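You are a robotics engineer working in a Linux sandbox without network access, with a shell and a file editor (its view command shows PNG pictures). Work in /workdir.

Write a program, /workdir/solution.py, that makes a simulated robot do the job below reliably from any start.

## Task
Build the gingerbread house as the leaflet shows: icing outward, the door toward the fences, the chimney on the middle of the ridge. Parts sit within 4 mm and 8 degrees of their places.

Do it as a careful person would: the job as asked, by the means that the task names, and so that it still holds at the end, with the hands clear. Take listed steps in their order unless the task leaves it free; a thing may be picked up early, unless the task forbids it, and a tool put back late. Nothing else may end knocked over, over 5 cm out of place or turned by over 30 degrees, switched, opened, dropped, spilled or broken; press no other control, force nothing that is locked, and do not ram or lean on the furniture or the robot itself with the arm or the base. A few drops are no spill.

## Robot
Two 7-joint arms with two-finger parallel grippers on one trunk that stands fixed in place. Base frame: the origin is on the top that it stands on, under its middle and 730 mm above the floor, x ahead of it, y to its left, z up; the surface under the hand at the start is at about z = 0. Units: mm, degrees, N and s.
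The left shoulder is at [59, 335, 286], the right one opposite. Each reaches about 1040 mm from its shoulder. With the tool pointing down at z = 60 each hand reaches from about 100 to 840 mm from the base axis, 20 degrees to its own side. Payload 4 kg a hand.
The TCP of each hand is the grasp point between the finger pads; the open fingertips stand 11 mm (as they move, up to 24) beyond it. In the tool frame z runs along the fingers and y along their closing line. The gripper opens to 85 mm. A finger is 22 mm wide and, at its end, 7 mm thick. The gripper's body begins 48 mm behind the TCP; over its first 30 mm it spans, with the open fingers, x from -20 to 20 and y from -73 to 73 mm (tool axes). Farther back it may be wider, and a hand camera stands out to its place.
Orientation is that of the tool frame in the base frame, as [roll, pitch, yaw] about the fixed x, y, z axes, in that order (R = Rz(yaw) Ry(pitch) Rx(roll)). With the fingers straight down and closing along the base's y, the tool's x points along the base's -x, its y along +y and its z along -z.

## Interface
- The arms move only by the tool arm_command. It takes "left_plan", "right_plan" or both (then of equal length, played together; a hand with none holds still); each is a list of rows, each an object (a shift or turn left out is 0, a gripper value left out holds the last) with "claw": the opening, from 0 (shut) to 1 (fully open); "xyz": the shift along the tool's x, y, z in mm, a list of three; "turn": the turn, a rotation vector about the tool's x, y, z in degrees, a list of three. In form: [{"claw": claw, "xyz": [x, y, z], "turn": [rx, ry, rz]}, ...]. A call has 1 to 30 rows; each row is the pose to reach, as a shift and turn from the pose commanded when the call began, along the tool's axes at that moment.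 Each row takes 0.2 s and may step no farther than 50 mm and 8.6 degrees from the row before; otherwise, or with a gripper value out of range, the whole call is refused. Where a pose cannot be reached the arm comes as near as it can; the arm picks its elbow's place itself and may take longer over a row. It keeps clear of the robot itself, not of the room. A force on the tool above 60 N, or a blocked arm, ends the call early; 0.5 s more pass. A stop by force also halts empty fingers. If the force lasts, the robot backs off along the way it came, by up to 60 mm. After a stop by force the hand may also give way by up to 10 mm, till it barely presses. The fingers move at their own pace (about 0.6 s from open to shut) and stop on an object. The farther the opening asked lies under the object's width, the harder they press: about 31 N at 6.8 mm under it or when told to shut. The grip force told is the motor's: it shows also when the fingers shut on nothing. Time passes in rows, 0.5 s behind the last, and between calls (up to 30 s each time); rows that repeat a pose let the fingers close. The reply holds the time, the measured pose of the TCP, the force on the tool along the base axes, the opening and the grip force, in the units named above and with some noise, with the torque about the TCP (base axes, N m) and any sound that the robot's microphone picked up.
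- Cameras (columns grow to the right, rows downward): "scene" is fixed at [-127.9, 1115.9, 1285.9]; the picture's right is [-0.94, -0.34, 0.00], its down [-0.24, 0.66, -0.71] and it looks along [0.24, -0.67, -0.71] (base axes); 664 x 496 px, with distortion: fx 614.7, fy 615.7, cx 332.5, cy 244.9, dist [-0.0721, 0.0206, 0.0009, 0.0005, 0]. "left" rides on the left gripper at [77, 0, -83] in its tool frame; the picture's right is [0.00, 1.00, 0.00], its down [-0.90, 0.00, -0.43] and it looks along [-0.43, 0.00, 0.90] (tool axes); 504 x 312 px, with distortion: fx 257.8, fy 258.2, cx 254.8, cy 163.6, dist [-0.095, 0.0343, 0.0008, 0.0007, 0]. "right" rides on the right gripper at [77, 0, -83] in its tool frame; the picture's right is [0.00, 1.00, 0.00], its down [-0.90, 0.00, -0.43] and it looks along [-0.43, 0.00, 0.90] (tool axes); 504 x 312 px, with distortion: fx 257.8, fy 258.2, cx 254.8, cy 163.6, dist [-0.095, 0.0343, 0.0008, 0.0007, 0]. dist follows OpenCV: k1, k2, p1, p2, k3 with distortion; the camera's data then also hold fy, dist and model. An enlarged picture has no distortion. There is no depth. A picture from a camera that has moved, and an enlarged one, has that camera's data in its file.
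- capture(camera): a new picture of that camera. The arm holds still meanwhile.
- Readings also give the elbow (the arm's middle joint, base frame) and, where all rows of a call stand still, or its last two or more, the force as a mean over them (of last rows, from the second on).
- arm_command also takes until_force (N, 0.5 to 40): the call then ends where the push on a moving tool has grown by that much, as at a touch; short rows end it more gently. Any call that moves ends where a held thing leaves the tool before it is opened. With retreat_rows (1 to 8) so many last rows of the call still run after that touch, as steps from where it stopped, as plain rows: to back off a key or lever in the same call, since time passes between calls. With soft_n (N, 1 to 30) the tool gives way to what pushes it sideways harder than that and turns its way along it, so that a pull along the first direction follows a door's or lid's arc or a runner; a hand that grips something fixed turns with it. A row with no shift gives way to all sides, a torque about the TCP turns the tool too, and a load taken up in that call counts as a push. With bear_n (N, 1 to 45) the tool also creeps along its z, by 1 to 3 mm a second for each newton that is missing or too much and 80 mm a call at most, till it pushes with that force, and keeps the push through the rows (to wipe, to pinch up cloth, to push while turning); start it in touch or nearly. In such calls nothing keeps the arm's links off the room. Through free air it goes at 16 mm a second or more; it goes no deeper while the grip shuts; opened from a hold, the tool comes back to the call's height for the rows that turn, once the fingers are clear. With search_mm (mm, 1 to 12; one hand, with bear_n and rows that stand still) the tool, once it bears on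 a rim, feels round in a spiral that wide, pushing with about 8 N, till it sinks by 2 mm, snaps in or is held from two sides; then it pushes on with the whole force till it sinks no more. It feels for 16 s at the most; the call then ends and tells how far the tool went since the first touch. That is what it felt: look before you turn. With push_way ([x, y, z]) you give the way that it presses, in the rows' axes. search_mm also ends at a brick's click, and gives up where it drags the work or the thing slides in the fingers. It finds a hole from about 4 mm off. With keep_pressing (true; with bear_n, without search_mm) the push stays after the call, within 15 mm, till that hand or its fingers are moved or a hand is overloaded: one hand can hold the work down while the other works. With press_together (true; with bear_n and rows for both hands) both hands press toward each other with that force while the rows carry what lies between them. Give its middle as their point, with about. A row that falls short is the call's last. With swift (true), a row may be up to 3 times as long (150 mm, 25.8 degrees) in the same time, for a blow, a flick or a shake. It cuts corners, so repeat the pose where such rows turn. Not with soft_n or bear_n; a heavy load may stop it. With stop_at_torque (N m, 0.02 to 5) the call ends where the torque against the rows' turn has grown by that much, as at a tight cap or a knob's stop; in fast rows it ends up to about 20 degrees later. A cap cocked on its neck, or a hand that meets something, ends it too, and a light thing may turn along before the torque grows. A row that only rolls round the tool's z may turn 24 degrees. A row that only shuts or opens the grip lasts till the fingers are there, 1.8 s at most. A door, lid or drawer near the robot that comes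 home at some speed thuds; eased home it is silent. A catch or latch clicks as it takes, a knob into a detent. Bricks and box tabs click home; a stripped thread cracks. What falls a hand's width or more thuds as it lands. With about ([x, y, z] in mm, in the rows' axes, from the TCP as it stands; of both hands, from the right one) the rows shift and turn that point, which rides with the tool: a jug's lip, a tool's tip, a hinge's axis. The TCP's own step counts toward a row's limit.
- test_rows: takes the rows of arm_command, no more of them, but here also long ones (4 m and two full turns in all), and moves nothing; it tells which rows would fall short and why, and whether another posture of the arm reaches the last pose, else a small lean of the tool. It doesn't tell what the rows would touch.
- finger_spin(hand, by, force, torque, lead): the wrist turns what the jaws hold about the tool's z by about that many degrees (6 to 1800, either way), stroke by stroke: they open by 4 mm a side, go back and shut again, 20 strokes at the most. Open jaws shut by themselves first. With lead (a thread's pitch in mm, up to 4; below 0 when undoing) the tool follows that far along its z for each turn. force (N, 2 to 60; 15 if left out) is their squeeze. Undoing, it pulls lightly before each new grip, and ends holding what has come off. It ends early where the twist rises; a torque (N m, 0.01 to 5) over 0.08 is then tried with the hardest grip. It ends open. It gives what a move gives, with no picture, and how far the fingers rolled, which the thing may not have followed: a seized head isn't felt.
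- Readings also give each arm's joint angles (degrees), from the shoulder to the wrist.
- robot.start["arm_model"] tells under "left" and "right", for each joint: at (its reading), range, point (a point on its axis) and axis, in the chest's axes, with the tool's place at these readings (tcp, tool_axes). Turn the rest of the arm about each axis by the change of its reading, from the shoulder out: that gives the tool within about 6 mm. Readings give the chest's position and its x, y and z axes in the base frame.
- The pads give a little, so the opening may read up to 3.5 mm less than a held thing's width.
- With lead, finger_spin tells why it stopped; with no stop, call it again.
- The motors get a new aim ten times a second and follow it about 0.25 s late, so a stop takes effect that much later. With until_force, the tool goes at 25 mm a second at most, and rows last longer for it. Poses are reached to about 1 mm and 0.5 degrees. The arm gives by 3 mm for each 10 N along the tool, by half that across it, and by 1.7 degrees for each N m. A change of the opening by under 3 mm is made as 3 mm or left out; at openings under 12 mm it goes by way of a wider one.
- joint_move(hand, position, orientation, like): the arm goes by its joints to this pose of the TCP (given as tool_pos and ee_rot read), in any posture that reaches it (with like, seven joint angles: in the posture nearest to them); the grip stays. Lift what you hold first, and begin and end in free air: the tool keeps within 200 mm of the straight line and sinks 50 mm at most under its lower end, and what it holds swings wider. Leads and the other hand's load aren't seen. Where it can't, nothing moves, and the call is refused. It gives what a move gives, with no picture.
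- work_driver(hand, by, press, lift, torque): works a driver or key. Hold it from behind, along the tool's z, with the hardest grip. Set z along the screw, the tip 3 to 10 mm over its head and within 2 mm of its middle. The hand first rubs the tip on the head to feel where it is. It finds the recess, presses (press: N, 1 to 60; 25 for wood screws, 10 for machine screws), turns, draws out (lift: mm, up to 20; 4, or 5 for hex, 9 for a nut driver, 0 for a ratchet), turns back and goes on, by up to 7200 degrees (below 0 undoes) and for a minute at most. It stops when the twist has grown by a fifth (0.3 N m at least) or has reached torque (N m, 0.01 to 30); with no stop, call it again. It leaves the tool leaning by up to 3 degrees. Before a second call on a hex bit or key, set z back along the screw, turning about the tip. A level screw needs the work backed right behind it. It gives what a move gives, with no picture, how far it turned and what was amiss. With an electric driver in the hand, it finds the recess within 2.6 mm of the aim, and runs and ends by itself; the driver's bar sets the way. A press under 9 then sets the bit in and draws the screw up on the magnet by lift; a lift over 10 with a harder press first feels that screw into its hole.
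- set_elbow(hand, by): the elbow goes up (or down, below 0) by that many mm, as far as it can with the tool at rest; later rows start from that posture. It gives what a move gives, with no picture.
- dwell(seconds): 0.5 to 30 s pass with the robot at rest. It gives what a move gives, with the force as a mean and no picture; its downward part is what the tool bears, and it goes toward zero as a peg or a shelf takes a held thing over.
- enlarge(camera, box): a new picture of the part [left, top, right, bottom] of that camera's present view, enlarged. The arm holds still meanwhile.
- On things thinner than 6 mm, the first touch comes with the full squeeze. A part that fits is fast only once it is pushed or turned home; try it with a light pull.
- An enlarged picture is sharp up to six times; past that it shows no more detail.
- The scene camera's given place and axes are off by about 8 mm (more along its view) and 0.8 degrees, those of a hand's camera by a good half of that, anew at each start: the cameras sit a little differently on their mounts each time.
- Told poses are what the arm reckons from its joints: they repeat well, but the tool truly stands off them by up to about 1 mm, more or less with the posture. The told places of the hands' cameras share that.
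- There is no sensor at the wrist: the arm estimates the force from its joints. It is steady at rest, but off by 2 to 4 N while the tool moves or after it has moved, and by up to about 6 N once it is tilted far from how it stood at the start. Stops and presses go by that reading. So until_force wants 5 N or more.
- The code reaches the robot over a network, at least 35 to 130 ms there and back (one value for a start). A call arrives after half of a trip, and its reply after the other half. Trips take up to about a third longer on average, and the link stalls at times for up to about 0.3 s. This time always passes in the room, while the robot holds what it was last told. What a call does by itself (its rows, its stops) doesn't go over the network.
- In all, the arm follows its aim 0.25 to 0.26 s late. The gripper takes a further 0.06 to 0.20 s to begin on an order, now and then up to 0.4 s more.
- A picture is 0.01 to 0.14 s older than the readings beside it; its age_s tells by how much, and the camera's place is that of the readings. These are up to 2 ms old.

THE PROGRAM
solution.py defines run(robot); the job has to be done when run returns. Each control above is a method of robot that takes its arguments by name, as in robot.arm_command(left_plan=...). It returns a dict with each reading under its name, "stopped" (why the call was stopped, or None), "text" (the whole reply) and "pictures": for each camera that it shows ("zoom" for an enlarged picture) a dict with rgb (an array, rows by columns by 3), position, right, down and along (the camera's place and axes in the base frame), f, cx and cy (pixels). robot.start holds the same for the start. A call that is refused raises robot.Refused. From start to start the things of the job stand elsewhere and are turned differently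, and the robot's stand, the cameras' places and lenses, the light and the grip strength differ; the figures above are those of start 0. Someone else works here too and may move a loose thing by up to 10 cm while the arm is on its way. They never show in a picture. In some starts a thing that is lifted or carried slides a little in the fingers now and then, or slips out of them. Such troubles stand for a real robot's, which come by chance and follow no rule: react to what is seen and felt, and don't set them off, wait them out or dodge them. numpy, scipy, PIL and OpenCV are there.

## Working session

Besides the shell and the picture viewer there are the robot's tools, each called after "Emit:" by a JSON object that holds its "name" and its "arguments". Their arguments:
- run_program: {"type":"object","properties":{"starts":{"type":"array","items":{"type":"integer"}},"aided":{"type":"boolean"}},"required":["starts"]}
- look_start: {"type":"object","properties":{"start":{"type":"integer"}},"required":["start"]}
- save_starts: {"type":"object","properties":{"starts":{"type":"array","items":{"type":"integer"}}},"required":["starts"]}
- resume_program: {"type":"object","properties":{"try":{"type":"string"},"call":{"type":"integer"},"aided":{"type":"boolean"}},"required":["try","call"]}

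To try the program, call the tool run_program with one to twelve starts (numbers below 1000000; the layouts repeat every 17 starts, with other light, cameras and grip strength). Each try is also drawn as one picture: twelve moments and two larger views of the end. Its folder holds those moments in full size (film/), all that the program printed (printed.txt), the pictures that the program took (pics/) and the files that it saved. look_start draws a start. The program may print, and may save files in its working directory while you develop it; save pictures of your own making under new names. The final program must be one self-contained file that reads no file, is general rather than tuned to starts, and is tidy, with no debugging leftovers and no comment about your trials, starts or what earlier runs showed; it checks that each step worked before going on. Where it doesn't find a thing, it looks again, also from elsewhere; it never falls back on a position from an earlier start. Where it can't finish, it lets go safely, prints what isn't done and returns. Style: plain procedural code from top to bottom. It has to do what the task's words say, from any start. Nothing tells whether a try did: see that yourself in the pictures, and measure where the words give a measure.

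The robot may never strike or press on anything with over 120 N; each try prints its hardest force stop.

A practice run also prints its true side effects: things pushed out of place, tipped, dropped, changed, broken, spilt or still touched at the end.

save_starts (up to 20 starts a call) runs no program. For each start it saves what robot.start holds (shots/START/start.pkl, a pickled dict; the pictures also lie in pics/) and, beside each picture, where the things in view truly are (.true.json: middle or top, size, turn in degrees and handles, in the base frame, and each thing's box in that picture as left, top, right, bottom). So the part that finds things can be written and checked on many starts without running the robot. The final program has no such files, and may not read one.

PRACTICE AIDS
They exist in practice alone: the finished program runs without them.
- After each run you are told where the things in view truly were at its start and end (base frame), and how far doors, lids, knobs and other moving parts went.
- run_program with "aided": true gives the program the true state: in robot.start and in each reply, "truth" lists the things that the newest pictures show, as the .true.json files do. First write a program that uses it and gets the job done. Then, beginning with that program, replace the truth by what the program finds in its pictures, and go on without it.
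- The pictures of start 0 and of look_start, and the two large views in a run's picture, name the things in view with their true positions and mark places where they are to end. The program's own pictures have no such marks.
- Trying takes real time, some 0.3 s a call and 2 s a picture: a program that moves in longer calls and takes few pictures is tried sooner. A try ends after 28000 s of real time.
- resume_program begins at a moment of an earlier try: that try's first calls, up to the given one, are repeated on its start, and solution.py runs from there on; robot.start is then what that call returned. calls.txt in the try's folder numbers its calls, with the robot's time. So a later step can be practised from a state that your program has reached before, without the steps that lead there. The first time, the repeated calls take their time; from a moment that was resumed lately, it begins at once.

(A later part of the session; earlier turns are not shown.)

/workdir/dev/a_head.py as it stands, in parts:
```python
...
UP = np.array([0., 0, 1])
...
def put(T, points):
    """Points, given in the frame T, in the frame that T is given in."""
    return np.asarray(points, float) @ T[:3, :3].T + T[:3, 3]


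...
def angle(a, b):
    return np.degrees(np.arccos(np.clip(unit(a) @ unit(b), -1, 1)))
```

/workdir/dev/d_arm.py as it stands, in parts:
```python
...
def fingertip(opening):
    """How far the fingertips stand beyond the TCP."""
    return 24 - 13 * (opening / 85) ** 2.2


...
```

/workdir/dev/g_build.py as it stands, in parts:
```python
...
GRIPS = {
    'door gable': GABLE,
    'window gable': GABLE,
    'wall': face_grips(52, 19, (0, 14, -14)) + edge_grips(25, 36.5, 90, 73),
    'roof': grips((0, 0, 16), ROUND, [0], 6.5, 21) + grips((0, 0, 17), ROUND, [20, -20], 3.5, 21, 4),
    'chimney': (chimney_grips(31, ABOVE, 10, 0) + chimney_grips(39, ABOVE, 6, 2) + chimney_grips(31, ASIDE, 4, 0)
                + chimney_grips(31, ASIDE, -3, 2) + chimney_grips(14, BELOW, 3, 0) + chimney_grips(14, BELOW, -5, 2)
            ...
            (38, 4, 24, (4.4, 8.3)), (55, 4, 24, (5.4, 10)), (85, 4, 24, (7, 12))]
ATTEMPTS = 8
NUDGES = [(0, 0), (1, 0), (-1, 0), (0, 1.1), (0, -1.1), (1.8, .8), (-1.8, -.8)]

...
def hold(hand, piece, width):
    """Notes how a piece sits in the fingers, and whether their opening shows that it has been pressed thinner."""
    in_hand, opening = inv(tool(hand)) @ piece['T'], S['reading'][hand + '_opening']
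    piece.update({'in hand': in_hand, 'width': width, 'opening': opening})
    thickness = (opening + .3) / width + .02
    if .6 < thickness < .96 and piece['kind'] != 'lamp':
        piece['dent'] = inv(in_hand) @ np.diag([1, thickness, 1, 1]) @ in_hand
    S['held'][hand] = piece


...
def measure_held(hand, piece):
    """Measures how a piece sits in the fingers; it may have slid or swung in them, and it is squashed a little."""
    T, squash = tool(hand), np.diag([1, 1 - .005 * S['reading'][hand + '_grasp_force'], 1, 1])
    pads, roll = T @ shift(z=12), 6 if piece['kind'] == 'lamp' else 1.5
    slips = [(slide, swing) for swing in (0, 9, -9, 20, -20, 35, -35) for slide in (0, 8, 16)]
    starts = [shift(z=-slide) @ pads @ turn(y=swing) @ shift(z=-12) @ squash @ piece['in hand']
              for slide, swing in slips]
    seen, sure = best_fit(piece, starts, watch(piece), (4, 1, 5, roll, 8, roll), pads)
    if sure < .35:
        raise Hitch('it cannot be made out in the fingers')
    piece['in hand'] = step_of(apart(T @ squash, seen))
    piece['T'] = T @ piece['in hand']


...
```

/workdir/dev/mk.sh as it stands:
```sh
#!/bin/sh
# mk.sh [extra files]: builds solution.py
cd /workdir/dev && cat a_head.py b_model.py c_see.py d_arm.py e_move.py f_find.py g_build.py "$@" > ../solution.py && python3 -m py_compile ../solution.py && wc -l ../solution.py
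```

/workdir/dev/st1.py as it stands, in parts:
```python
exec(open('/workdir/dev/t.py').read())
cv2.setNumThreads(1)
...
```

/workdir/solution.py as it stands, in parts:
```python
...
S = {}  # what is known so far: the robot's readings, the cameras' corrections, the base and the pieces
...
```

```bash
cd /workdir && python3 - <<'E'
p = 'dev/g_build.py'; s = open(p).read()
old = "    thickness = (opening + .3) / width + .02\n"
assert old in s
s = s.replace(old, "    thickness = (opening + .3) / width + SQUASH * S['reading'][hand + '_grasp_force']\n")
old = "np.diag([1, 1 - .005 * S['reading'][hand + '_grasp_force'], 1, 1])"
assert old in s
s = s.replace(old, "np.diag([1, 1 - SQUASH * S['reading'][hand + '_grasp_force'], 1, 1])")
s = s.replace("ATTEMPTS = 8\n", "SQUASH = .005  # the share of its width by which a piece gives for each newton of the grip\nATTEMPTS = 8\n")
open(p, 'w').write(s)
E
dev/mk.sh && awk 'length>120' solution.py | wc -l && cat > dev/shadow.py <<'E'
import ast, builtins
t = ast.parse(open('/workdir/solution.py').read())
top = [n.name for n in t.body if isinstance(n, (ast.FunctionDef, ast.ClassDef))]
top += [x.id for n in t.body if isinstance(n, ast.Assign) for g in n.targets for x in ast.walk(g) if isinstance(x, ast.Name)]
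imp = [a.asname or a.name for n in t.body if isinstance(n, (ast.Import, ast.ImportFrom)) for a in n.names]
print('twice', {n for n in top if top.count(n) > 1})
for f in t.body:
    if isinstance(f, ast.FunctionDef):
        st = {x.id for x in ast.walk(f) if isinstance(x, ast.Name) and isinstance(x.ctx, ast.Store)} | {a.arg for a in ast.walk(f) if isinstance(a, ast.arg)} | {g.name for g in ast.walk(f) if isinstance(g, ast.FunctionDef) and g is not f} | {h.name for h in ast.walk(f) if isinstance(h, ast.ExceptHandler)}
        ld = {x.id for x in ast.walk(f) if isinstance(x, ast.Name) and isinstance(x.ctx, ast.Load)}
        if st & set(top): print('shadow', f.name, st & set(top))
        if ld - st - set(top) - set(imp) - set(dir(builtins)): print('unknown', f.name, ld - st - set(top) - set(imp) - set(dir(builtins)))
used = {x.id for x in ast.walk(t) if isinstance(x, ast.Name) and isinstance(x.ctx, ast.Load)}
print('unused', set(top) - used - {'run'})
E
python3 dev/shadow.py; diff dev/final_v2.py solution.py; dev/mk.sh z_log.py
```

```text
1817 ../solution.py
0
twice set()
unused set()
907,908c907,908
<         slack = reading[hand + '_grasp_force'] < 1 and reading[hand + '_opening'] < piece['opening'] - .2
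<         if slack or 'left the tool' in (reading['stopped'] or ''):
---
>         force, narrower = reading[hand + '_grasp_force'], reading[hand + '_opening'] < piece['opening'] - .2
>         if (force < 1 and narrower) or (force < 2 and 'left the tool' in (reading['stopped'] or '')):
1339,1340c1339,1343
< # For plates, candy and blocks: the width up to which a row holds, the force that is enough, and the mm to try.
< SQUEEZES = [(10, 2, (.8, 1, 1, 1.2, 1.4, 1.7, 2.2, 3)), (22, 5, (3, 3.5, 4, 5, 6)), (85, 3, (2.3, 2.9, 3.5, 4.2, 5, 6))]
---
> # For plates, candy and ever wider blocks: the width up to which a row holds, the least and the most force that will
> # do, and the mm under the width to ask in turn.
> SQUEEZES = [(10, 2, 15, (.8, 1, 1, 1.2, 1.4, 1.7, 2.2, 3)), (22, 5, 15, (3, 3.5, 4, 5, 6)), (30, 4, 24, (3.9, 7.4)),
>             (38, 4, 24, (4.4, 8.3)), (55, 4, 24, (5.4, 10)), (85, 4, 24, (7, 12))]
> SQUASH = .005  # the share of its width by which a piece gives for each newton of the grip
1473,1475c1476,1478
<     """Grips a piece evenly and just hard enough to carry it, as gingerbread dents. Tells whether the fingers met it."""
<     width = grip['width']
<     enough, unders = next(row[1:] for row in SQUEEZES if width < row[0])
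---
>     """Grips a piece evenly, a plate lightly and a block firmly, short of what dents it. Tells whether that worked."""
>     width = grip['width'] * np.linalg.norm((piece['dent'] @ grip['pose'])[:3, 1])
>     least, most, unders = next(row[1:] for row in SQUEEZES if width < row[0])
1482c1485
<         if enough < S['reading'][hand + '_grasp_force'] < 15:
---
>         if least < S['reading'][hand + '_grasp_force'] < most:
1492c1495
<     thickness = (opening + .3) / width + .02
---
>     thickness = (opening + .3) / width + SQUASH * S['reading'][hand + '_grasp_force']
1557c1560
<     T, squash = tool(hand), np.diag([1, 1 - .005 * S['reading'][hand + '_grasp_force'], 1, 1])
---
>     T, squash = tool(hand), np.diag([1, 1 - SQUASH * S['reading'][hand + '_grasp_force'], 1, 1])
1940 ../solution.py
```

Emit:
{"name": "run_program", "arguments": {"starts": [3025,221,3031,3048], "aided": true}}

```text
start 3025: the program ran to its end; ended at 882 s after 536 calls; force stops 0; side effects: none; picture: runs/048_start3025/film.png
truly, at the start (base frame, mm): door gable middle [470.0, 290.0, 76.0], turned -90.0 degrees; window gable middle [472.0, -250.0, 76.0], turned -90.0 degrees; gingerbread wall middle [412.0, 280.0, 49.0], turned -90.0 degrees; gingerbread wall middle [412.0, -240.0, 49.0], turned -90.0 degrees; gingerbread fir middle [357.0, 340.0, 53.0], turned -90.0 degrees; gingerbread fir middle [357.0, -300.0, 53.0], turned -90.0 degrees; gingerbread fence middle [357.0, 230.0, 32.0], turned -90.0 degrees; gingerbread fence middle [357.0, -190.0, 32.0], turned -90.0 degrees; gingerbread roof middle [237.0, 287.0, 25.0], turned 40.0 degrees; gingerbread roof middle [204.0, -209.0, 24.0], turned 168.0 degrees; gingerbread chimney middle [185.0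, 427.0, 17.0], turned 155.0 degrees; candy lamp middle [267.0, -335.0, 50.0], turned -90.0 degrees; red t-shirt middle [669.0, -267.0, 31.0], its own corners (two of the hem, then the upper outer ends) [[646.0, -296.0, 1.0], [654.0, -233.0, 1.0], [645.0, -180.0, 1.0], [707.0, -306.0, 1.0]], the middle of its top edge [681.0, -245.0, 58.0], 20% lying open; gingerbread leaflet middle [642.0, 61.0, 133.0], turned -81.0 degrees; slotted base middle [332.0, 20.0, 23.0], turned -90.0 degrees; pastry board middle [357.0, 20.0, 13.0], turned -90.0 degrees
truly, at the end (base frame, mm): door gable middle [315.0, 20.0, 84.0], turned -90.0 degrees; window gable middle [417.0, 20.0, 84.0], turned 90.0 degrees; gingerbread wall middle [368.0, -37.0, 57.0], turned 0.0 degrees; gingerbread fir middle [282.0, 118.0, 61.0], turned -90.0 degrees; gingerbread fir middle [282.0, -78.0, 61.0], turned -90.0 degrees; gingerbread fence middle [245.0, 75.0, 40.0], turned -90.0 degrees; gingerbread fence middle [245.0, -35.0, 40.0], turned -90.0 degrees; gingerbread roof middle [367.0, 64.0, 127.0], turned 90.0 degrees; gingerbread roof middle [367.0, -24.0, 127.0], turned 90.0 degrees; gingerbread chimney middle [367.0, 20.0, 170.0], turned -90.0 degrees; candy lamp middle [279.0, 60.0, 58.0], turned 30.0 degrees
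truly, parts that move: top right linen drawer slides from 0 (shut) to 304 (open) mm: 0 at the start, 0 to 0 on the way, 0 at the end
The house is built.

start 221: the program ran to its end; ended at 932 s after 568 calls; force stops 0; side effects: none; picture: runs/048_start221/film.png
truly, at the start (base frame, mm): door gable middle [470.0, 240.0, 76.0], turned -90.0 degrees; window gable middle [472.0, -300.0, 76.0], turned -90.0 degrees; gingerbread wall middle [412.0, 230.0, 49.0], turned -90.0 degrees; gingerbread wall middle [412.0, -290.0, 49.0], turned -90.0 degrees; gingerbread fir middle [357.0, 290.0, 53.0], turned -90.0 degrees; gingerbread fence middle [357.0, 180.0, 32.0], turned -90.0 degrees; gingerbread fence middle [357.0, -240.0, 32.0], turned -90.0 degrees; gingerbread roof middle [220.0, 216.0, 25.0], turned 135.0 degrees; gingerbread roof middle [220.0, -282.0, 25.0], turned -8.0 degrees; gingerbread chimney middle [181.0, 346.0, 17.0], turned 172.0 degrees; candy lamp middle [267.0, -385.0, 50.0], turned -90.0 degrees; red t-shirt middle [669.0, -317.0, 31.0], its own corners (two of the hem, then the upper outer ends) [[646.0, -346.0, 1.0], [654.0, -282.0, 1.0], [645.0, -230.0, 1.0], [707.0, -356.0, 1.0]], the middle of its top edge [681.0, -295.0, 58.0], 20% lying open; gingerbread leaflet middle [640.0, 44.0, 133.0], turned -97.0 degrees; slotted base middle [332.0, -30.0, 23.0], turned -90.0 degrees; pastry board middle [357.0, -30.0, 13.0], turned -90.0 degrees; folded blue t-shirt middle [663.0, -564.0, 31.0], turned -89.0 degrees
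truly, at the end (base frame, mm): door gable middle [315.0, -30.0, 84.0], turned -90.0 degrees; window gable middle [417.0, -29.0, 84.0], turned 90.0 degrees; gingerbread wall middle [367.0, 27.0, 57.0], turned 180.0 degrees; gingerbread wall middle [367.0, -86.0, 57.0], turned 0.0 degrees; gingerbread fir middle [282.0, 68.0, 61.0], turned -90.0 degrees; gingerbread fir middle [282.0, -127.0, 61.0], turned -90.0 degrees; gingerbread fence middle [245.0, 25.0, 40.0], turned -90.0 degrees; gingerbread fence middle [245.0, -85.0, 40.0], turned -90.0 degrees; gingerbread roof middle [367.0, 14.0, 127.0], turned 90.0 degrees; gingerbread roof middle [368.0, -74.0, 127.0], turned -90.0 degrees; gingerbread chimney middle [367.0, -30.0, 170.0], turned 90.0 degrees; candy lamp middle [279.0, 10.0, 58.0], turned 32.0 degrees; spider plant middle [590.0, 636.0, 376.0], turned -90.0 degrees
truly, parts that move: top right linen drawer slides from 0 (shut) to 304 (open) mm: 0 at the start, 0 to 0 on the way, 0 at the end
chimney: it has turned too far in the fingers
The house is built.

start 3031: the program ran to its end; ended at 936 s after 549 calls; force stops 0; side effects: none; picture: runs/048_start3031/film.png
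truly, at the start (base frame, mm): door gable middle [420.0, 240.0, 76.0], turned -90.0 degrees; window gable middle [422.0, -300.0, 76.0], turned -90.0 degrees; gingerbread wall middle [362.0, 230.0, 49.0], turned -90.0 degrees; gingerbread wall middle [362.0, -290.0, 49.0], turned -90.0 degrees; gingerbread fir middle [307.0, 290.0, 53.0], turned -90.0 degrees; gingerbread fir middle [307.0, -350.0, 53.0], turned -90.0 degrees; gingerbread fence middle [307.0, 180.0, 32.0], turned -90.0 degrees; gingerbread fence middle [307.0, -240.0, 32.0], turned -90.0 degrees; gingerbread roof middle [162.0, 184.0, 25.0], turned 9.0 degrees; gingerbread roof middle [217.0, -265.0, 25.0], turned 0.0 degrees; gingerbread chimney middle [132.0, 284.0, 17.0], turned -135.0 degrees; candy lamp middle [217.0, -385.0, 50.0], turned -90.0 degrees; gingerbread leaflet middle [596.0, 60.0, 133.0], turned -91.0 degrees; red t-shirt middle [619.0, -317.0, 31.0], its own corners (two of the hem, then the upper outer ends) [[596.0, -346.0, 1.0], [604.0, -283.0, 1.0], [595.0, -230.0, 1.0], [657.0, -356.0, 1.0]], the middle of its top edge [631.0, -295.0, 58.0], 20% lying open; slotted base middle [282.0, -30.0, 23.0], turned -90.0 degrees; pastry board middle [307.0, -30.0, 13.0], turned -90.0 degrees
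truly, at the end (base frame, mm): door gable middle [266.0, -30.0, 84.0], turned -90.0 degrees; window gable middle [367.0, -30.0, 84.0], turned 90.0 degrees; gingerbread wall middle [317.0, -86.0, 57.0], turned 0.0 degrees; gingerbread fir middle [232.0, 68.0, 61.0], turned -90.0 degrees; gingerbread fir middle [232.0, -128.0, 61.0], turned 90.0 degrees; gingerbread fence middle [195.0, 25.0, 40.0], turned -90.0 degrees; gingerbread fence middle [195.0, -84.0, 40.0], turned -90.0 degrees; gingerbread roof middle [318.0, 14.0, 127.0], turned -90.0 degrees; gingerbread roof middle [316.0, -74.0, 127.0], turned 90.0 degrees; gingerbread chimney middle [317.0, -30.0, 170.0], turned 90.0 degrees; candy lamp middle [229.0, 10.0, 58.0], turned 60.0 degrees; spider plant middle [540.0, 636.0, 376.0], turned -90.0 degrees
truly, parts that move: top right linen drawer slides from 0 (shut) to 304 (open) mm: 0 at the start, 0 to 0 on the way, 0 at the end
right roof: it has been moved
The house is built.

start 3048: the program ran to its end; ended at 926 s after 548 calls; force stops 0; side effects: none; picture: runs/048_start3048/film.png
truly, at the start (base frame, mm): door gable middle [420.0, 240.0, 76.0], turned -90.0 degrees; window gable middle [422.0, -300.0, 76.0], turned -90.0 degrees; gingerbread wall middle [362.0, 230.0, 49.0], turned -90.0 degrees; gingerbread wall middle [362.0, -290.0, 49.0], turned -90.0 degrees; gingerbread fir middle [307.0, 290.0, 53.0], turned -90.0 degrees; gingerbread fir middle [307.0, -350.0, 53.0], turned -90.0 degrees; gingerbread fence middle [307.0, 180.0, 32.0], turned -90.0 degrees; gingerbread fence middle [307.0, -240.0, 32.0], turned -90.0 degrees; gingerbread roof middle [162.0, 184.0, 25.0], turned 9.0 degrees; gingerbread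 roof middle [217.0, -265.0, 25.0], turned 0.0 degrees; candy lamp middle [217.0, -385.0, 50.0], turned -90.0 degrees; gingerbread leaflet middle [596.0, 60.0, 133.0], turned -91.0 degrees; red t-shirt middle [619.0, -317.0, 31.0], its own corners (two of the hem, then the upper outer ends) [[596.0, -346.0, 1.0], [604.0, -283.0, 1.0], [595.0, -230.0, 1.0], [657.0, -356.0, 1.0]], the middle of its top edge [631.0, -295.0, 58.0], 20% lying open; slotted base middle [282.0, -30.0, 23.0], turned -90.0 degrees; pastry board middle [307.0, -30.0, 13.0], turned -90.0 degrees; folded blue t-shirt middle [604.0, -541.0, 31.0], turned -89.0 degrees
truly, at the end (base frame, mm): door gable middle [265.0, -30.0, 84.0], turned -90.0 degrees; window gable middle [367.0, -30.0, 84.0], turned 90.0 degrees; gingerbread wall middle [317.0, 26.0, 57.0], turned 180.0 degrees; gingerbread wall middle [318.0, -86.0, 57.0], turned 0.0 degrees; gingerbread fir middle [232.0, 68.0, 61.0], turned -90.0 degrees; gingerbread fir middle [232.0, -129.0, 61.0], turned -89.0 degrees; gingerbread fence middle [195.0, 24.0, 40.0], turned -90.0 degrees; gingerbread fence middle [195.0, -85.0, 40.0], turned -90.0 degrees; gingerbread roof middle [317.0, 14.0, 127.0], turned -90.0 degrees; gingerbread roof middle [317.0, -74.0, 127.0], turned 90.0 degrees; gingerbread chimney middle [316.0, -30.0, 170.0], turned 90.0 degrees; candy lamp middle [229.0, 10.0, 58.0], turned 30.0 degrees
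truly, parts that move: top right linen drawer slides from 0 (shut) to 304 (open) mm: 0 at the start, 0 to 0 on the way, 0 at the end
The house is built.
```

```bash
cd /workdir && dev/mk.sh && cp solution.py dev/final_v3.py && md5sum solution.py; for f in runs/048*/log.txt; do awk -v f=$f '/== /{n=$3" "$4; c=(n~/chimney/)} c&&/squeeze|left the tool|let go/{print substr(f,15,4), $0}' $f; done | sed 's/  */ /g; s/aside [^ ]* //' | cut -c1-110; sed -n '/== chimney/,/== left fir/p' runs/048_start221/log.txt | sed 's/  */ /g' | cut -c1-190 | tail -n +5
```

```text
1817 ../solution.py
f6de304b5bc582b3d2f5b6afd8416be1  solution.py
221/ 550 squeeze True 28.5 24.6:25.6/2.7 21.1:24.3/15.4
221/ 598 squeeze True 28.5 22.9:25.6/13.6
221/ 601 let go right 25.6/13.6 23.0/7.8 > 25.9/14.3 40.6/0.0
221/ 617 let go left 25.9/14.2 84.8/0.0 > 40.3/0.1 84.8/0.0
3025 514 squeeze True 47 41.6:44.3/11.5
3025 547 squeeze True 28.5 24.6:28.4/16.9
3025 549 let go left 45.4/17.1 28.4/16.9 > 59.0/0.1 26.6/12.0
3025 567 let go right 85.3/0.0 26.6/11.9 > 85.3/0.1 40.0/0.1
3031 542 squeeze True 47 41.6:44.8/10.1
3031 575 squeeze True 28.5 24.6:28.5/15.2
3031 578 let go right 28.5/15.2 46.1/13.9 > 27.2/12.0 58.9/0.0
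3031 598 let go left 27.2/11.3 84.8/0.1 > 40.3/0.0 84.8/0.1
3048 538 squeeze True 47 41.6:44.4/11.0
3048 569 squeeze True 28.5 24.6:28.0/13.0
3048 572 let go right 28.0/13.0 45.1/12.9 > 27.3/9.0 59.1/0.0
3048 589 let go left 27.3/9.2 85.0/0.1 > 40.2/0.0 85.0/0.1
 545 still True v121 [ 0.1 0.2 0. 0.3 -0.2 -0.1] true [181, 346, 17] yaw 172 tilt 88 err [-0. 0.6 -0.2]
 550 squeeze True 28.5 aside 0.5>-0.5 24.6:25.6/2.7 21.1:24.3/15.4
 572 held v[122, 123] n1 sure 0.67 moved [-1.2 2.7 -0.6 -5.7 -0. 0.1] | goal [-1.7 2.7 30.2 -5.7 0.1 0.1] true [366, -24, 200] yaw 90 tilt 1 err [-0.7 -0.6 -0.1]
 572 HITCH it has turned too far in the fingers
 572 HANDOVER chimney call 321
 579 held v[124, 125] n1 sure 0.66 moved [-0.3 3. 0.6 4.1 0.7 -0.1] | goal [ -2.8 -52.1 59. -9.7 14.9 1.9] true [371, -78, 228] yaw 93 tilt 17 err [-0.8 0.4 -0.3]
 591 held v[126, 127] n21 sure 0.64 moved [ 0.6 1. 0.5 0.5 -0.5 0. ] | goal [ -2.1 -51. 59.2 -9.2 14.4 2. ] true [371, -78, 228] yaw 93 tilt 17 err [-0.4 1.2 0. ]
 598 squeeze True 28.5 aside 0.2>-0.1 22.9:25.6/13.6
 601 let go right 25.6/13.6 23.0/7.8 > 25.9/14.3 40.6/0.0
 603 held v[128, 129] n1 sure 0.78 moved [ 0.4 -1.7 0.3 -4.4 0.2 -1. ] | goal [ -1.9 -52.7 59.6 -13.6 14.6 1.5] true [371, -78, 228] yaw 93 tilt 17 err [-0.1 1.3 0. ]
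 609 held v[130, 131] n1 sure 0.86 moved [ 0.1 0.8 -0.9 3.9 -0.2 0.8] | goal [-0.3 0.2 30.4 3.7 -0.1 0.5] true [367, -31, 200] yaw 91 tilt 4 err [-0.4 0.2 0.2]
 612 held v[132, 133] n1 sure 0.86 moved [ 0.4 -0. 0. 0. -0.2 0.4] | goal [-0.1 -0.1 6.9 0.2 -0. 0.5] true [367, -30, 177] yaw 90 tilt 1 err [-0.1 0.2 -0.3]
 612 lined True [-0.1 -0.1 -0.1 0.2 -0. 0.5]
 614 held v[134, 135] n1 sure 0.87 moved [-0.2 -0.2 -0.1 -0.1 -0.3 0.2] | goal [ 0.3 -0.2 -0.2 0.1 -0.3 0.6] true [367, -30, 170] yaw 90 tilt 1 err [ 0.2 0.2 -0.3]
 614 sink chimney True [ 0.3 -0.2 -0.7 0.1 -0.3 0.6] 14.2
 617 let go left 25.9/14.2 84.8/0.0 > 40.3/0.1 84.8/0.0
 619 sits chimney True [0.4 0.8] v[136, 137] n1 sure 0.92 moved [-0.1 0.2 0.3 -0.2 0.7 0. ] true [367, -30, 170] yaw 90 tilt 0 err [ 0.4 0.4 -0.1]
 619 == left fir call 356 real 608
```

```bash
cd /workdir && grep -n "chimney" dev/b_model.py; grep -n "def chimney" -A16 dev/b_model.py; grep -n "def fingertip" -A6 dev/*.py | head -10; grep -h "grip .* w 2[68]\|grip .* w 3[24]" runs/048_start221/log.txt runs/047_start3009/log.txt runs/036_start3009/log.txt runs/032_start221/log.txt; python3 - <<'E'
exec(open('/workdir/dev/t.py').read())
seen=set()
for g in GRIPS['chimney']:
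    P=g['pose']; tip=fingertip(g['width'])
    pad=np.array([[x,0,tip-d] for x in np.linspace(-11,11,23) for d in np.arange(0,37.)]); p=put(P,pad)
    half=16 if g['width']<30 else 13
    ax=0 if abs(P[0,1])<.5 else 1
    inside=np.abs(p[:,ax])<(17.25 if ax==(0 if False else ax) and g['width']<30 else 14.25)
    k=(g['width'], round(angle(P[:3,2],-UP)), round(g['cost'],1))
    if k in seen or g['width']>40: continue
    seen.add(k); print(k, 'ax',ax,'pad z %.1f..%.1f'%(p[inside,2].min(),p[inside,2].max()), end=' | ')
E
```

```text
197:        'chimney': model([slab(notched, 13), block(oblong(-14.5, 14.5, -17.5, 17.5), 43, 47, WHITE)],
206:TIPS = {'roof': [np.eye(4)], 'chimney': [turn(x=90), turn(y=90), turn(x=180)], 'lamp': [turn(y=86.5)],
dev/d_arm.py:59:def fingertip(opening):
dev/d_arm.py-60-    """How far the fingertips stand beyond the TCP."""
dev/d_arm.py-61-    return 24 - 13 * (opening / 85) ** 2.2
dev/d_arm.py-62-
dev/d_arm.py-63-
dev/d_arm.py-64-def hand_balls(opening):
dev/d_arm.py-65-    """Balls (x, y, z, radius) that fill the gripper, in its own frame."""
--
dev/final_v1.py:706:def fingertip(opening):
dev/final_v1.py-707-    """How far the fingertips stand beyond the TCP."""
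 519   grip right w 28.5 lean 90 yaw -8
 510   grip right w 26.0 lean 90 yaw -8
 507   grip right w 28.5 lean 90 yaw -8
 506   grip right w 28.5 lean 90 yaw -8
(28.5, 0, 0.0) ax 1 pad z 21.0..57.0 | (28.5, 20, 1.0) ax 1 pad z 17.8..59.2 | (28.5, 45, 2.2) ax 1 pad z 16.2..57.2 | (34.5, 0, 0.5) ax 0 pad z 21.0..57.0 | (34.5, 20, 1.5) ax 0 pad z 17.8..59.2 | (34.5, 45, 2.8) ax 0 pad z 16.2..57.2 | (28.5, 0, 2.0) ax 1 pad z 33.0..69.0 | (28.5, 20, 3.0) ax 1 pad z 29.6..71.0 | (28.5, 45, 4.2) ax 1 pad z 27.0..68.0 | (34.5, 0, 2.5) ax 0 pad z 33.0..69.0 | (34.5, 20, 3.5) ax 0 pad z 29.6..71.0 | (34.5, 45, 4.8) ax 0 pad z 27.0..68.0 | (28.5, 60, 3.0) ax 1 pad z 19.5..53.5 | (28.5, 75, 3.8) ax 1 pad z 19.3..46.8 | (28.5, 90, 4.5) ax 1 pad z 20.0..42.0 | (34.5, 60, 3.5) ax 0 pad z 19.5..51.5 | (34.5, 75, 4.2) ax 0 pad z 19.3..46.0 | (34.5, 90, 5.0) ax 0 pad z 20.0..42.0 | (28.5, 60, 5.0) ax 1 pad z 23.0..53.5 | (28.5, 75, 5.8) ax 1 pad z 21.2..46.8 | (28.5, 90, 6.5) ax 1 pad z 20.0..42.0 | (34.5, 60, 5.5) ax 0 pad z 23.0..51.5 | (34.5, 75, 6.2) ax 0 pad z 21.2..46.0 | (34.5, 90, 7.0) ax 0 pad z 20.0..42.0 | (26.0, 90, 4.5) ax 1 pad z 3.0..25.0 | (26.0, 100, 5.0) ax 1 pad z -0.1..25.4 | (26.0, 110, 5.5) ax 1 pad z -3.9..25.4 | (26.0, 120, 6.0) ax 1 pad z -8.5..25.0 | (26.0, 130, 6.5) ax 1 pad z -14.4..24.4 | (26.0, 140, 7.0) ax 1 pad z -18.4..23.4 | (26.0, 150, 7.5) ax 1 pad z -20.1..22.1 | (26.0, 180, 9.0) ax 1 pad z -19.0..17.0 | (32.0, 90, 5.0) ax 0 pad z 3.0..25.0 | (32.0, 100, 5.5) ax 0 pad z 0.4..25.4 | (32.0, 110, 6.0) ax 0 pad z -2.8..25.4 | (32.0, 120, 6.5) ax 0 pad z -6.5..25.0 | (32.0, 130, 7.0) ax 0 pad z -11.8..24.4 | (32.0, 140, 7.5) ax 0 pad z -18.4..23.4 | (32.0, 150, 8.0) ax 0 pad z -20.1..22.1 | (32.0, 180, 9.5) ax 0 pad z -19.0..17.0 | (26.0, 90, 6.5) ax 1 pad z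 3.0..25.0 | (26.0, 100, 7.0) ax 1 pad z -0.1..24.0 | (26.0, 110, 7.5) ax 1 pad z -3.9..22.6 | (26.0, 120, 8.0) ax 1 pad z -8.5..21.0 | (26.0, 130, 8.5) ax 1 pad z -14.4..19.2 | (26.0, 140, 9.0) ax 1 pad z -22.9..17.2 | (26.0, 150, 9.5) ax 1 pad z -27.0..15.2 | (26.0, 180, 11.0) ax 1 pad z -27.0..9.0 | (32.0, 90, 7.0) ax 0 pad z 3.0..25.0 | (32.0, 100, 7.5) ax 0 pad z 0.4..24.0 | (32.0, 110, 8.0) ax 0 pad z -2.8..22.6 | (32.0, 120, 8.5) ax 0 pad z -6.5..21.0 | (32.0, 130, 9.0) ax 0 pad z -11.8..19.2 | (32.0, 140, 9.5) ax 0 pad z -19.9..17.2 | (32.0, 150, 10.0) ax 0 pad z -27.0..15.2 | (32.0, 180, 11.5) ax 0 pad z -27.0..9.0 | 
```

```bash
cd /workdir && sed -i 's/chimney_grips(31, ASIDE/chimney_grips(35, ASIDE/g' dev/g_build.py && sed -i 's/"""Grips on either pair of the chimney.s sides; from above they meet its cap, which is wider."""/"""Grips on either pair of the chimney'"'"'s sides; the upper ones meet its cap, which is wider."""/' dev/g_build.py && grep -n "ASIDE\|either pair" dev/g_build.py && dev/mk.sh z_log.py
```

```text
24:    """Grips on either pair of the chimney's sides; the upper ones meet its cap, which is wider."""
31:SLIGHT, ABOVE, ASIDE = (0, 15, -15, 30, -30), (0, 20, -20, 45, -45), (60, -60, 75, -75, 90, -90)
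39:    'chimney': (chimney_grips(31, ABOVE, 10, 0) + chimney_grips(39, ABOVE, 6, 2) + chimney_grips(35, ASIDE, 4, 0)
40:                + chimney_grips(35, ASIDE, -3, 2) + chimney_grips(14, BELOW, 3, 0) + chimney_grips(14, BELOW, -5, 2)
1940 ../solution.py
```

Emit:
{"name": "run_program", "arguments": {"starts": [221,3026,3043,3036,3042], "aided": true}}

```text
start 221: the program ran to its end; ended at 903 s after 546 calls; force stops 0; side effects: none; picture: runs/049_start221/film.png
truly, at the start (base frame, mm): door gable middle [470.0, 240.0, 76.0], turned -90.0 degrees; window gable middle [472.0, -300.0, 76.0], turned -90.0 degrees; gingerbread wall middle [412.0, 230.0, 49.0], turned -90.0 degrees; gingerbread wall middle [412.0, -290.0, 49.0], turned -90.0 degrees; gingerbread fir middle [357.0, 290.0, 53.0], turned -90.0 degrees; gingerbread fence middle [357.0, 180.0, 32.0], turned -90.0 degrees; gingerbread fence middle [357.0, -240.0, 32.0], turned -90.0 degrees; gingerbread roof middle [220.0, 216.0, 25.0], turned 135.0 degrees; gingerbread roof middle [220.0, -282.0, 25.0], turned -8.0 degrees; gingerbread chimney middle [181.0, 346.0, 17.0], turned 172.0 degrees; candy lamp middle [267.0, -385.0, 50.0], turned -90.0 degrees; red t-shirt middle [669.0, -317.0, 31.0], its own corners (two of the hem, then the upper outer ends) [[646.0, -346.0, 1.0], [654.0, -282.0, 1.0], [645.0, -230.0, 1.0], [707.0, -356.0, 1.0]], the middle of its top edge [681.0, -295.0, 58.0], 20% lying open; gingerbread leaflet middle [640.0, 44.0, 133.0], turned -97.0 degrees; slotted base middle [332.0, -30.0, 23.0], turned -90.0 degrees; pastry board middle [357.0, -30.0, 13.0], turned -90.0 degrees; folded blue t-shirt middle [663.0, -564.0, 31.0], turned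 -89.0 degrees
truly, at the end (base frame, mm): door gable middle [315.0, -30.0, 84.0], turned -90.0 degrees; window gable middle [417.0, -30.0, 84.0], turned 90.0 degrees; gingerbread wall middle [367.0, 27.0, 57.0], turned 180.0 degrees; gingerbread wall middle [367.0, -86.0, 57.0], turned 0.0 degrees; gingerbread fir middle [282.0, 68.0, 61.0], turned -90.0 degrees; gingerbread fir middle [282.0, -128.0, 61.0], turned -90.0 degrees; gingerbread fence middle [245.0, 24.0, 40.0], turned -90.0 degrees; gingerbread fence middle [245.0, -85.0, 40.0], turned -90.0 degrees; gingerbread roof middle [367.0, 14.0, 127.0], turned 90.0 degrees; gingerbread roof middle [368.0, -74.0, 127.0], turned -90.0 degrees; gingerbread chimney middle [367.0, -30.0, 170.0], turned 90.0 degrees; candy lamp middle [279.0, 10.0, 58.0], turned 32.0 degrees; spider plant middle [590.0, 636.0, 376.0], turned -90.0 degrees
truly, parts that move: top right linen drawer slides from 0 (shut) to 304 (open) mm: 0 at the start, 0 to 0 on the way, 0 at the end
The house is built.

start 3026: the program ran to its end; ended at 951 s after 592 calls; force stops 0; side effects: none; picture: runs/049_start3026/film.png
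truly, at the start (base frame, mm): door gable middle [470.0, 240.0, 76.0], turned -90.0 degrees; window gable middle [472.0, -300.0, 76.0], turned -90.0 degrees; gingerbread wall middle [412.0, 230.0, 49.0], turned -90.0 degrees; gingerbread wall middle [412.0, -290.0, 49.0], turned -90.0 degrees; gingerbread fir middle [357.0, 290.0, 53.0], turned -90.0 degrees; gingerbread fir middle [357.0, -350.0, 53.0], turned -90.0 degrees; gingerbread fence middle [357.0, 180.0, 32.0], turned -90.0 degrees; gingerbread fence middle [357.0, -240.0, 32.0], turned -90.0 degrees; gingerbread roof middle [220.0, 216.0, 25.0], turned 135.0 degrees; gingerbread roof middle [220.0, -282.0, 25.0], turned -8.0 degrees; gingerbread chimney middle [181.0, 346.0, 17.0], turned 172.0 degrees; candy lamp middle [267.0, -385.0, 50.0], turned -90.0 degrees; gingerbread leaflet middle [640.0, 44.0, 133.0], turned -97.0 degrees; slotted base middle [332.0, -30.0, 23.0], turned -90.0 degrees; red t-shirt middle [669.0, -317.0, 31.0], its own corners (two of the hem, then the upper outer ends) [[646.0, -346.0, 1.0], [654.0, -283.0, 1.0], [645.0, -230.0, 1.0], [707.0, -356.0, 1.0]], the middle of its top edge [681.0, -295.0, 58.0], 20% lying open; pastry board middle [357.0, -30.0, 13.0], turned -90.0 degrees
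truly, at the end (base frame, mm): door gable middle [315.0, -30.0, 84.0], turned -90.0 degrees; window gable middle [417.0, -29.0, 84.0], turned 90.0 degrees; gingerbread wall middle [368.0, 26.0, 57.0], turned 180.0 degrees; gingerbread wall middle [368.0, -86.0, 57.0], turned 0.0 degrees; gingerbread fir middle [282.0, 68.0, 61.0], turned -91.0 degrees; gingerbread fir middle [282.0, -128.0, 61.0], turned -89.0 degrees; gingerbread fence middle [245.0, 24.0, 40.0], turned -91.0 degrees; gingerbread fence middle [245.0, -85.0, 40.0], turned -90.0 degrees; gingerbread roof middle [368.0, 15.0, 127.0], turned 90.0 degrees; gingerbread roof middle [368.0, -73.0, 127.0], turned -90.0 degrees; gingerbread chimney middle [368.0, -29.0, 170.0], turned 90.0 degrees; candy lamp middle [279.0, 10.0, 58.0], turned 30.0 degrees; spider plant middle [590.0, 636.0, 376.0], turned -90.0 degrees
truly, parts that move: top right linen drawer slides from 0 (shut) to 304 (open) mm: 0 at the start, 0 to 0 on the way, 0 at the end
The house is built.

start 3043: the program ran to its end; ended at 915 s after 543 calls; force stops 0; side effects: none; picture: runs/049_start3043/film.png
truly, at the start (base frame, mm): door gable middle [470.0, 240.0, 76.0], turned -90.0 degrees; window gable middle [472.0, -300.0, 76.0], turned -90.0 degrees; gingerbread wall middle [412.0, 230.0, 49.0], turned -90.0 degrees; gingerbread wall middle [412.0, -290.0, 49.0], turned -90.0 degrees; gingerbread fir middle [357.0, 290.0, 53.0], turned -90.0 degrees; gingerbread fir middle [357.0, -350.0, 53.0], turned -90.0 degrees; gingerbread fence middle [357.0, 180.0, 32.0], turned -90.0 degrees; gingerbread fence middle [357.0, -240.0, 32.0], turned -90.0 degrees; gingerbread roof middle [220.0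, 216.0, 25.0], turned 135.0 degrees; gingerbread roof middle [220.0, -282.0, 25.0], turned -8.0 degrees; gingerbread chimney middle [181.0, 346.0, 17.0], turned 172.0 degrees; candy lamp middle [267.0, -385.0, 50.0], turned -90.0 degrees; gingerbread leaflet middle [640.0, 44.0, 133.0], turned -97.0 degrees; slotted base middle [332.0, -30.0, 23.0], turned -90.0 degrees; pastry board middle [357.0, -30.0, 13.0], turned -90.0 degrees; red t-shirt middle [669.0, -317.0, 31.0], its own corners (two of the hem, then the upper outer ends) [[646.0, -346.0, 1.0], [654.0, -283.0, 1.0], [645.0, -230.0, 1.0], [707.0, -356.0, 1.0]], the middle of its top edge [681.0, -295.0, 58.0], 20% lying open
truly, at the end (base frame, mm): door gable middle [315.0, -29.0, 84.0], turned -90.0 degrees; window gable middle [417.0, -29.0, 84.0], turned 90.0 degrees; gingerbread wall middle [367.0, 26.0, 57.0], turned 180.0 degrees; gingerbread wall middle [367.0, -87.0, 57.0], turned 0.0 degrees; gingerbread fir middle [282.0, 68.0, 61.0], turned -90.0 degrees; gingerbread fir middle [282.0, -128.0, 61.0], turned -90.0 degrees; gingerbread fence middle [245.0, 25.0, 40.0], turned -90.0 degrees; gingerbread fence middle [245.0, -85.0, 40.0], turned -90.0 degrees; gingerbread roof middle [368.0, 15.0, 127.0], turned 90.0 degrees; gingerbread roof middle [369.0, -73.0, 127.0], turned -90.0 degrees; gingerbread chimney middle [367.0, -29.0, 170.0], turned 90.0 degrees; candy lamp middle [279.0, 10.0, 58.0], turned 30.0 degrees; spider plant middle [590.0, 636.0, 376.0], turned -90.0 degrees
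truly, parts that move: top right linen drawer slides from 0 (shut) to 304 (open) mm: 0 at the start, 0 to 0 on the way, 0 at the end
The house is built.

start 3036: the program ran to its end; ended at 926 s after 566 calls; force stops 0; side effects: none; picture: runs/049_start3036/film.png
truly, at the start (base frame, mm): door gable middle [470.0, 240.0, 76.0], turned -90.0 degrees; window gable middle [472.0, -300.0, 76.0], turned -90.0 degrees; gingerbread wall middle [412.0, 230.0, 49.0], turned -90.0 degrees; gingerbread wall middle [412.0, -290.0, 49.0], turned -90.0 degrees; gingerbread fir middle [357.0, 290.0, 53.0], turned -90.0 degrees; gingerbread fir middle [357.0, -350.0, 53.0], turned -90.0 degrees; gingerbread fence middle [357.0, 180.0, 32.0], turned -90.0 degrees; gingerbread fence middle [357.0, -240.0, 32.0], turned -90.0 degrees; gingerbread roof middle [197.0, 199.0, 23.0], turned -123.0 degrees; gingerbread roof middle [198.0, -254.0, 23.0], turned -22.0 degrees; gingerbread chimney middle [172.0, 368.0, 17.0], turned -20.0 degrees; candy lamp middle [267.0, -385.0, 50.0], turned -90.0 degrees; gingerbread leaflet middle [654.0, 37.0, 133.0], turned -93.0 degrees; red t-shirt middle [669.0, -317.0, 31.0], its own corners (two of the hem, then the upper outer ends) [[646.0, -346.0, 1.0], [654.0, -283.0, 1.0], [645.0, -230.0, 1.0], [707.0, -356.0, 1.0]], the middle of its top edge [681.0, -295.0, 58.0], 20% lying open; slotted base middle [332.0, -30.0, 23.0], turned -90.0 degrees; pastry board middle [357.0, -30.0, 13.0], turned -90.0 degrees
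truly, at the end (base frame, mm): door gable middle [315.0, -30.0, 84.0], turned -90.0 degrees; window gable middle [417.0, -30.0, 84.0], turned 90.0 degrees; gingerbread wall middle [366.0, -86.0, 57.0], turned 0.0 degrees; gingerbread fir middle [282.0, 68.0, 61.0], turned -90.0 degrees; gingerbread fir middle [282.0, -128.0, 61.0], turned -90.0 degrees; gingerbread fence middle [245.0, 25.0, 40.0], turned -90.0 degrees; gingerbread fence middle [245.0, -84.0, 40.0], turned -90.0 degrees; gingerbread roof middle [367.0, 14.0, 127.0], turned -90.0 degrees; gingerbread roof middle [368.0, -74.0, 127.0], turned 90.0 degrees; gingerbread chimney middle [367.0, -30.0, 170.0], turned -90.0 degrees; candy lamp middle [279.0, 10.0, 58.0], turned 31.0 degrees
truly, parts that move: top right linen drawer slides from 0 (shut) to 304 (open) mm: 0 at the start, 0 to 0 on the way, 0 at the end
The house is built.

start 3042: the program ran to its end; ended at 897 s after 552 calls; force stops 0; side effects: none; picture: runs/049_start3042/film.png
truly, at the start (base frame, mm): door gable middle [470.0, 290.0, 76.0], turned -90.0 degrees; window gable middle [472.0, -250.0, 76.0], turned -90.0 degrees; gingerbread wall middle [412.0, 280.0, 49.0], turned -90.0 degrees; gingerbread wall middle [412.0, -240.0, 49.0], turned -90.0 degrees; gingerbread fir middle [357.0, 340.0, 53.0], turned -90.0 degrees; gingerbread fir middle [357.0, -300.0, 53.0], turned -90.0 degrees; gingerbread fence middle [357.0, 230.0, 32.0], turned -90.0 degrees; gingerbread fence middle [357.0, -190.0, 32.0], turned -90.0 degrees; gingerbread roof middle [237.0, 287.0, 25.0], turned 40.0 degrees; gingerbread roof middle [204.0, -209.0, 24.0], turned 168.0 degrees; gingerbread chimney middle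 [185.0, 427.0, 17.0], turned 155.0 degrees; candy lamp middle [267.0, -335.0, 50.0], turned -90.0 degrees; gingerbread leaflet middle [642.0, 61.0, 133.0], turned -81.0 degrees; slotted base middle [332.0, 20.0, 23.0], turned -90.0 degrees; pastry board middle [357.0, 20.0, 13.0], turned -90.0 degrees; red t-shirt middle [669.0, -267.0, 31.0], its own corners (two of the hem, then the upper outer ends) [[646.0, -296.0, 1.0], [654.0, -233.0, 1.0], [645.0, -180.0, 1.0], [707.0, -306.0, 1.0]], the middle of its top edge [681.0, -245.0, 58.0], 20% lying open
truly, at the end (base frame, mm): door gable middle [315.0, 20.0, 84.0], turned -90.0 degrees; window gable middle [417.0, 20.0, 84.0], turned 90.0 degrees; gingerbread wall middle [367.0, 76.0, 57.0], turned 180.0 degrees; gingerbread wall middle [368.0, -37.0, 57.0], turned 0.0 degrees; gingerbread fir middle [282.0, 117.0, 61.0], turned -90.0 degrees; gingerbread fir middle [282.0, -78.0, 61.0], turned -90.0 degrees; gingerbread fence middle [245.0, 75.0, 40.0], turned -90.0 degrees; gingerbread fence middle [245.0, -35.0, 40.0], turned -90.0 degrees; gingerbread roof middle [367.0, 64.0, 127.0], turned 90.0 degrees; gingerbread roof middle [366.0, -24.0, 127.0], turned -90.0 degrees; gingerbread chimney middle [367.0, 20.0, 170.0], turned 90.0 degrees; candy lamp middle [279.0, 60.0, 58.0], turned 30.0 degrees; spider plant middle [590.0, 686.0, 376.0], turned -90.0 degrees
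truly, parts that move: top right linen drawer slides from 0 (shut) to 304 (open) mm: 0 at the start, 0 to 0 on the way, 0 at the end
The house is built.
```

```bash
cd /workdir && dev/mk.sh && python3 dev/shadow.py && awk 'length>120' solution.py | wc -l && cp solution.py dev/final_v3.py && md5sum solution.py; for f in runs/049*/log.txt; do awk -v f=$f '/== /{n=$3" "$4; c=(n~/chimney/)} c&&/squeeze|left the tool|HITCH|grip /{print substr(f,15,4), $0}' $f; done | sed 's/  */ /g; s/aside [^ ]* //' | cut -c1-110
```

```text
1817 ../solution.py
twice set()
unused set()
0
0ff15e28e9291f78f93bf81f735d0f41  solution.py
221/ 497 grip right w 26.0 lean 90 yaw -8
221/ 530 squeeze True 26.0 22.1:25.0/10.8
221/ 571 squeeze True 34.5 30.1:33.6/13.7
3026 552 grip right w 26.0 lean 90 yaw -8
3026 585 squeeze True 26.0 22.1:24.4/12.5
3026 617 squeeze True 34.5 30.1:33.6/14.3
3036 506 grip left w 26.0 lean 120 yaw -20
3036 524 squeeze True 26.0 22.1:24.8/11.5
3036 531 HITCH it found no way there; nothing moved
3036 560 squeeze True 34.5 30.1:33.2/11.9
3042 476 grip left w 26.0 lean 120 yaw -25
3042 494 squeeze True 26.0 22.1:24.9/8.7
3042 496 HITCH it found no way there; nothing moved
3042 524 squeeze True 34.5 30.1:33.9/9.6
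3043 510 grip right w 26.0 lean 90 yaw -9
3043 540 squeeze True 26.0 22.1:24.7/9.3
3043 578 squeeze True 34.5 30.1:32.8/11.8
```

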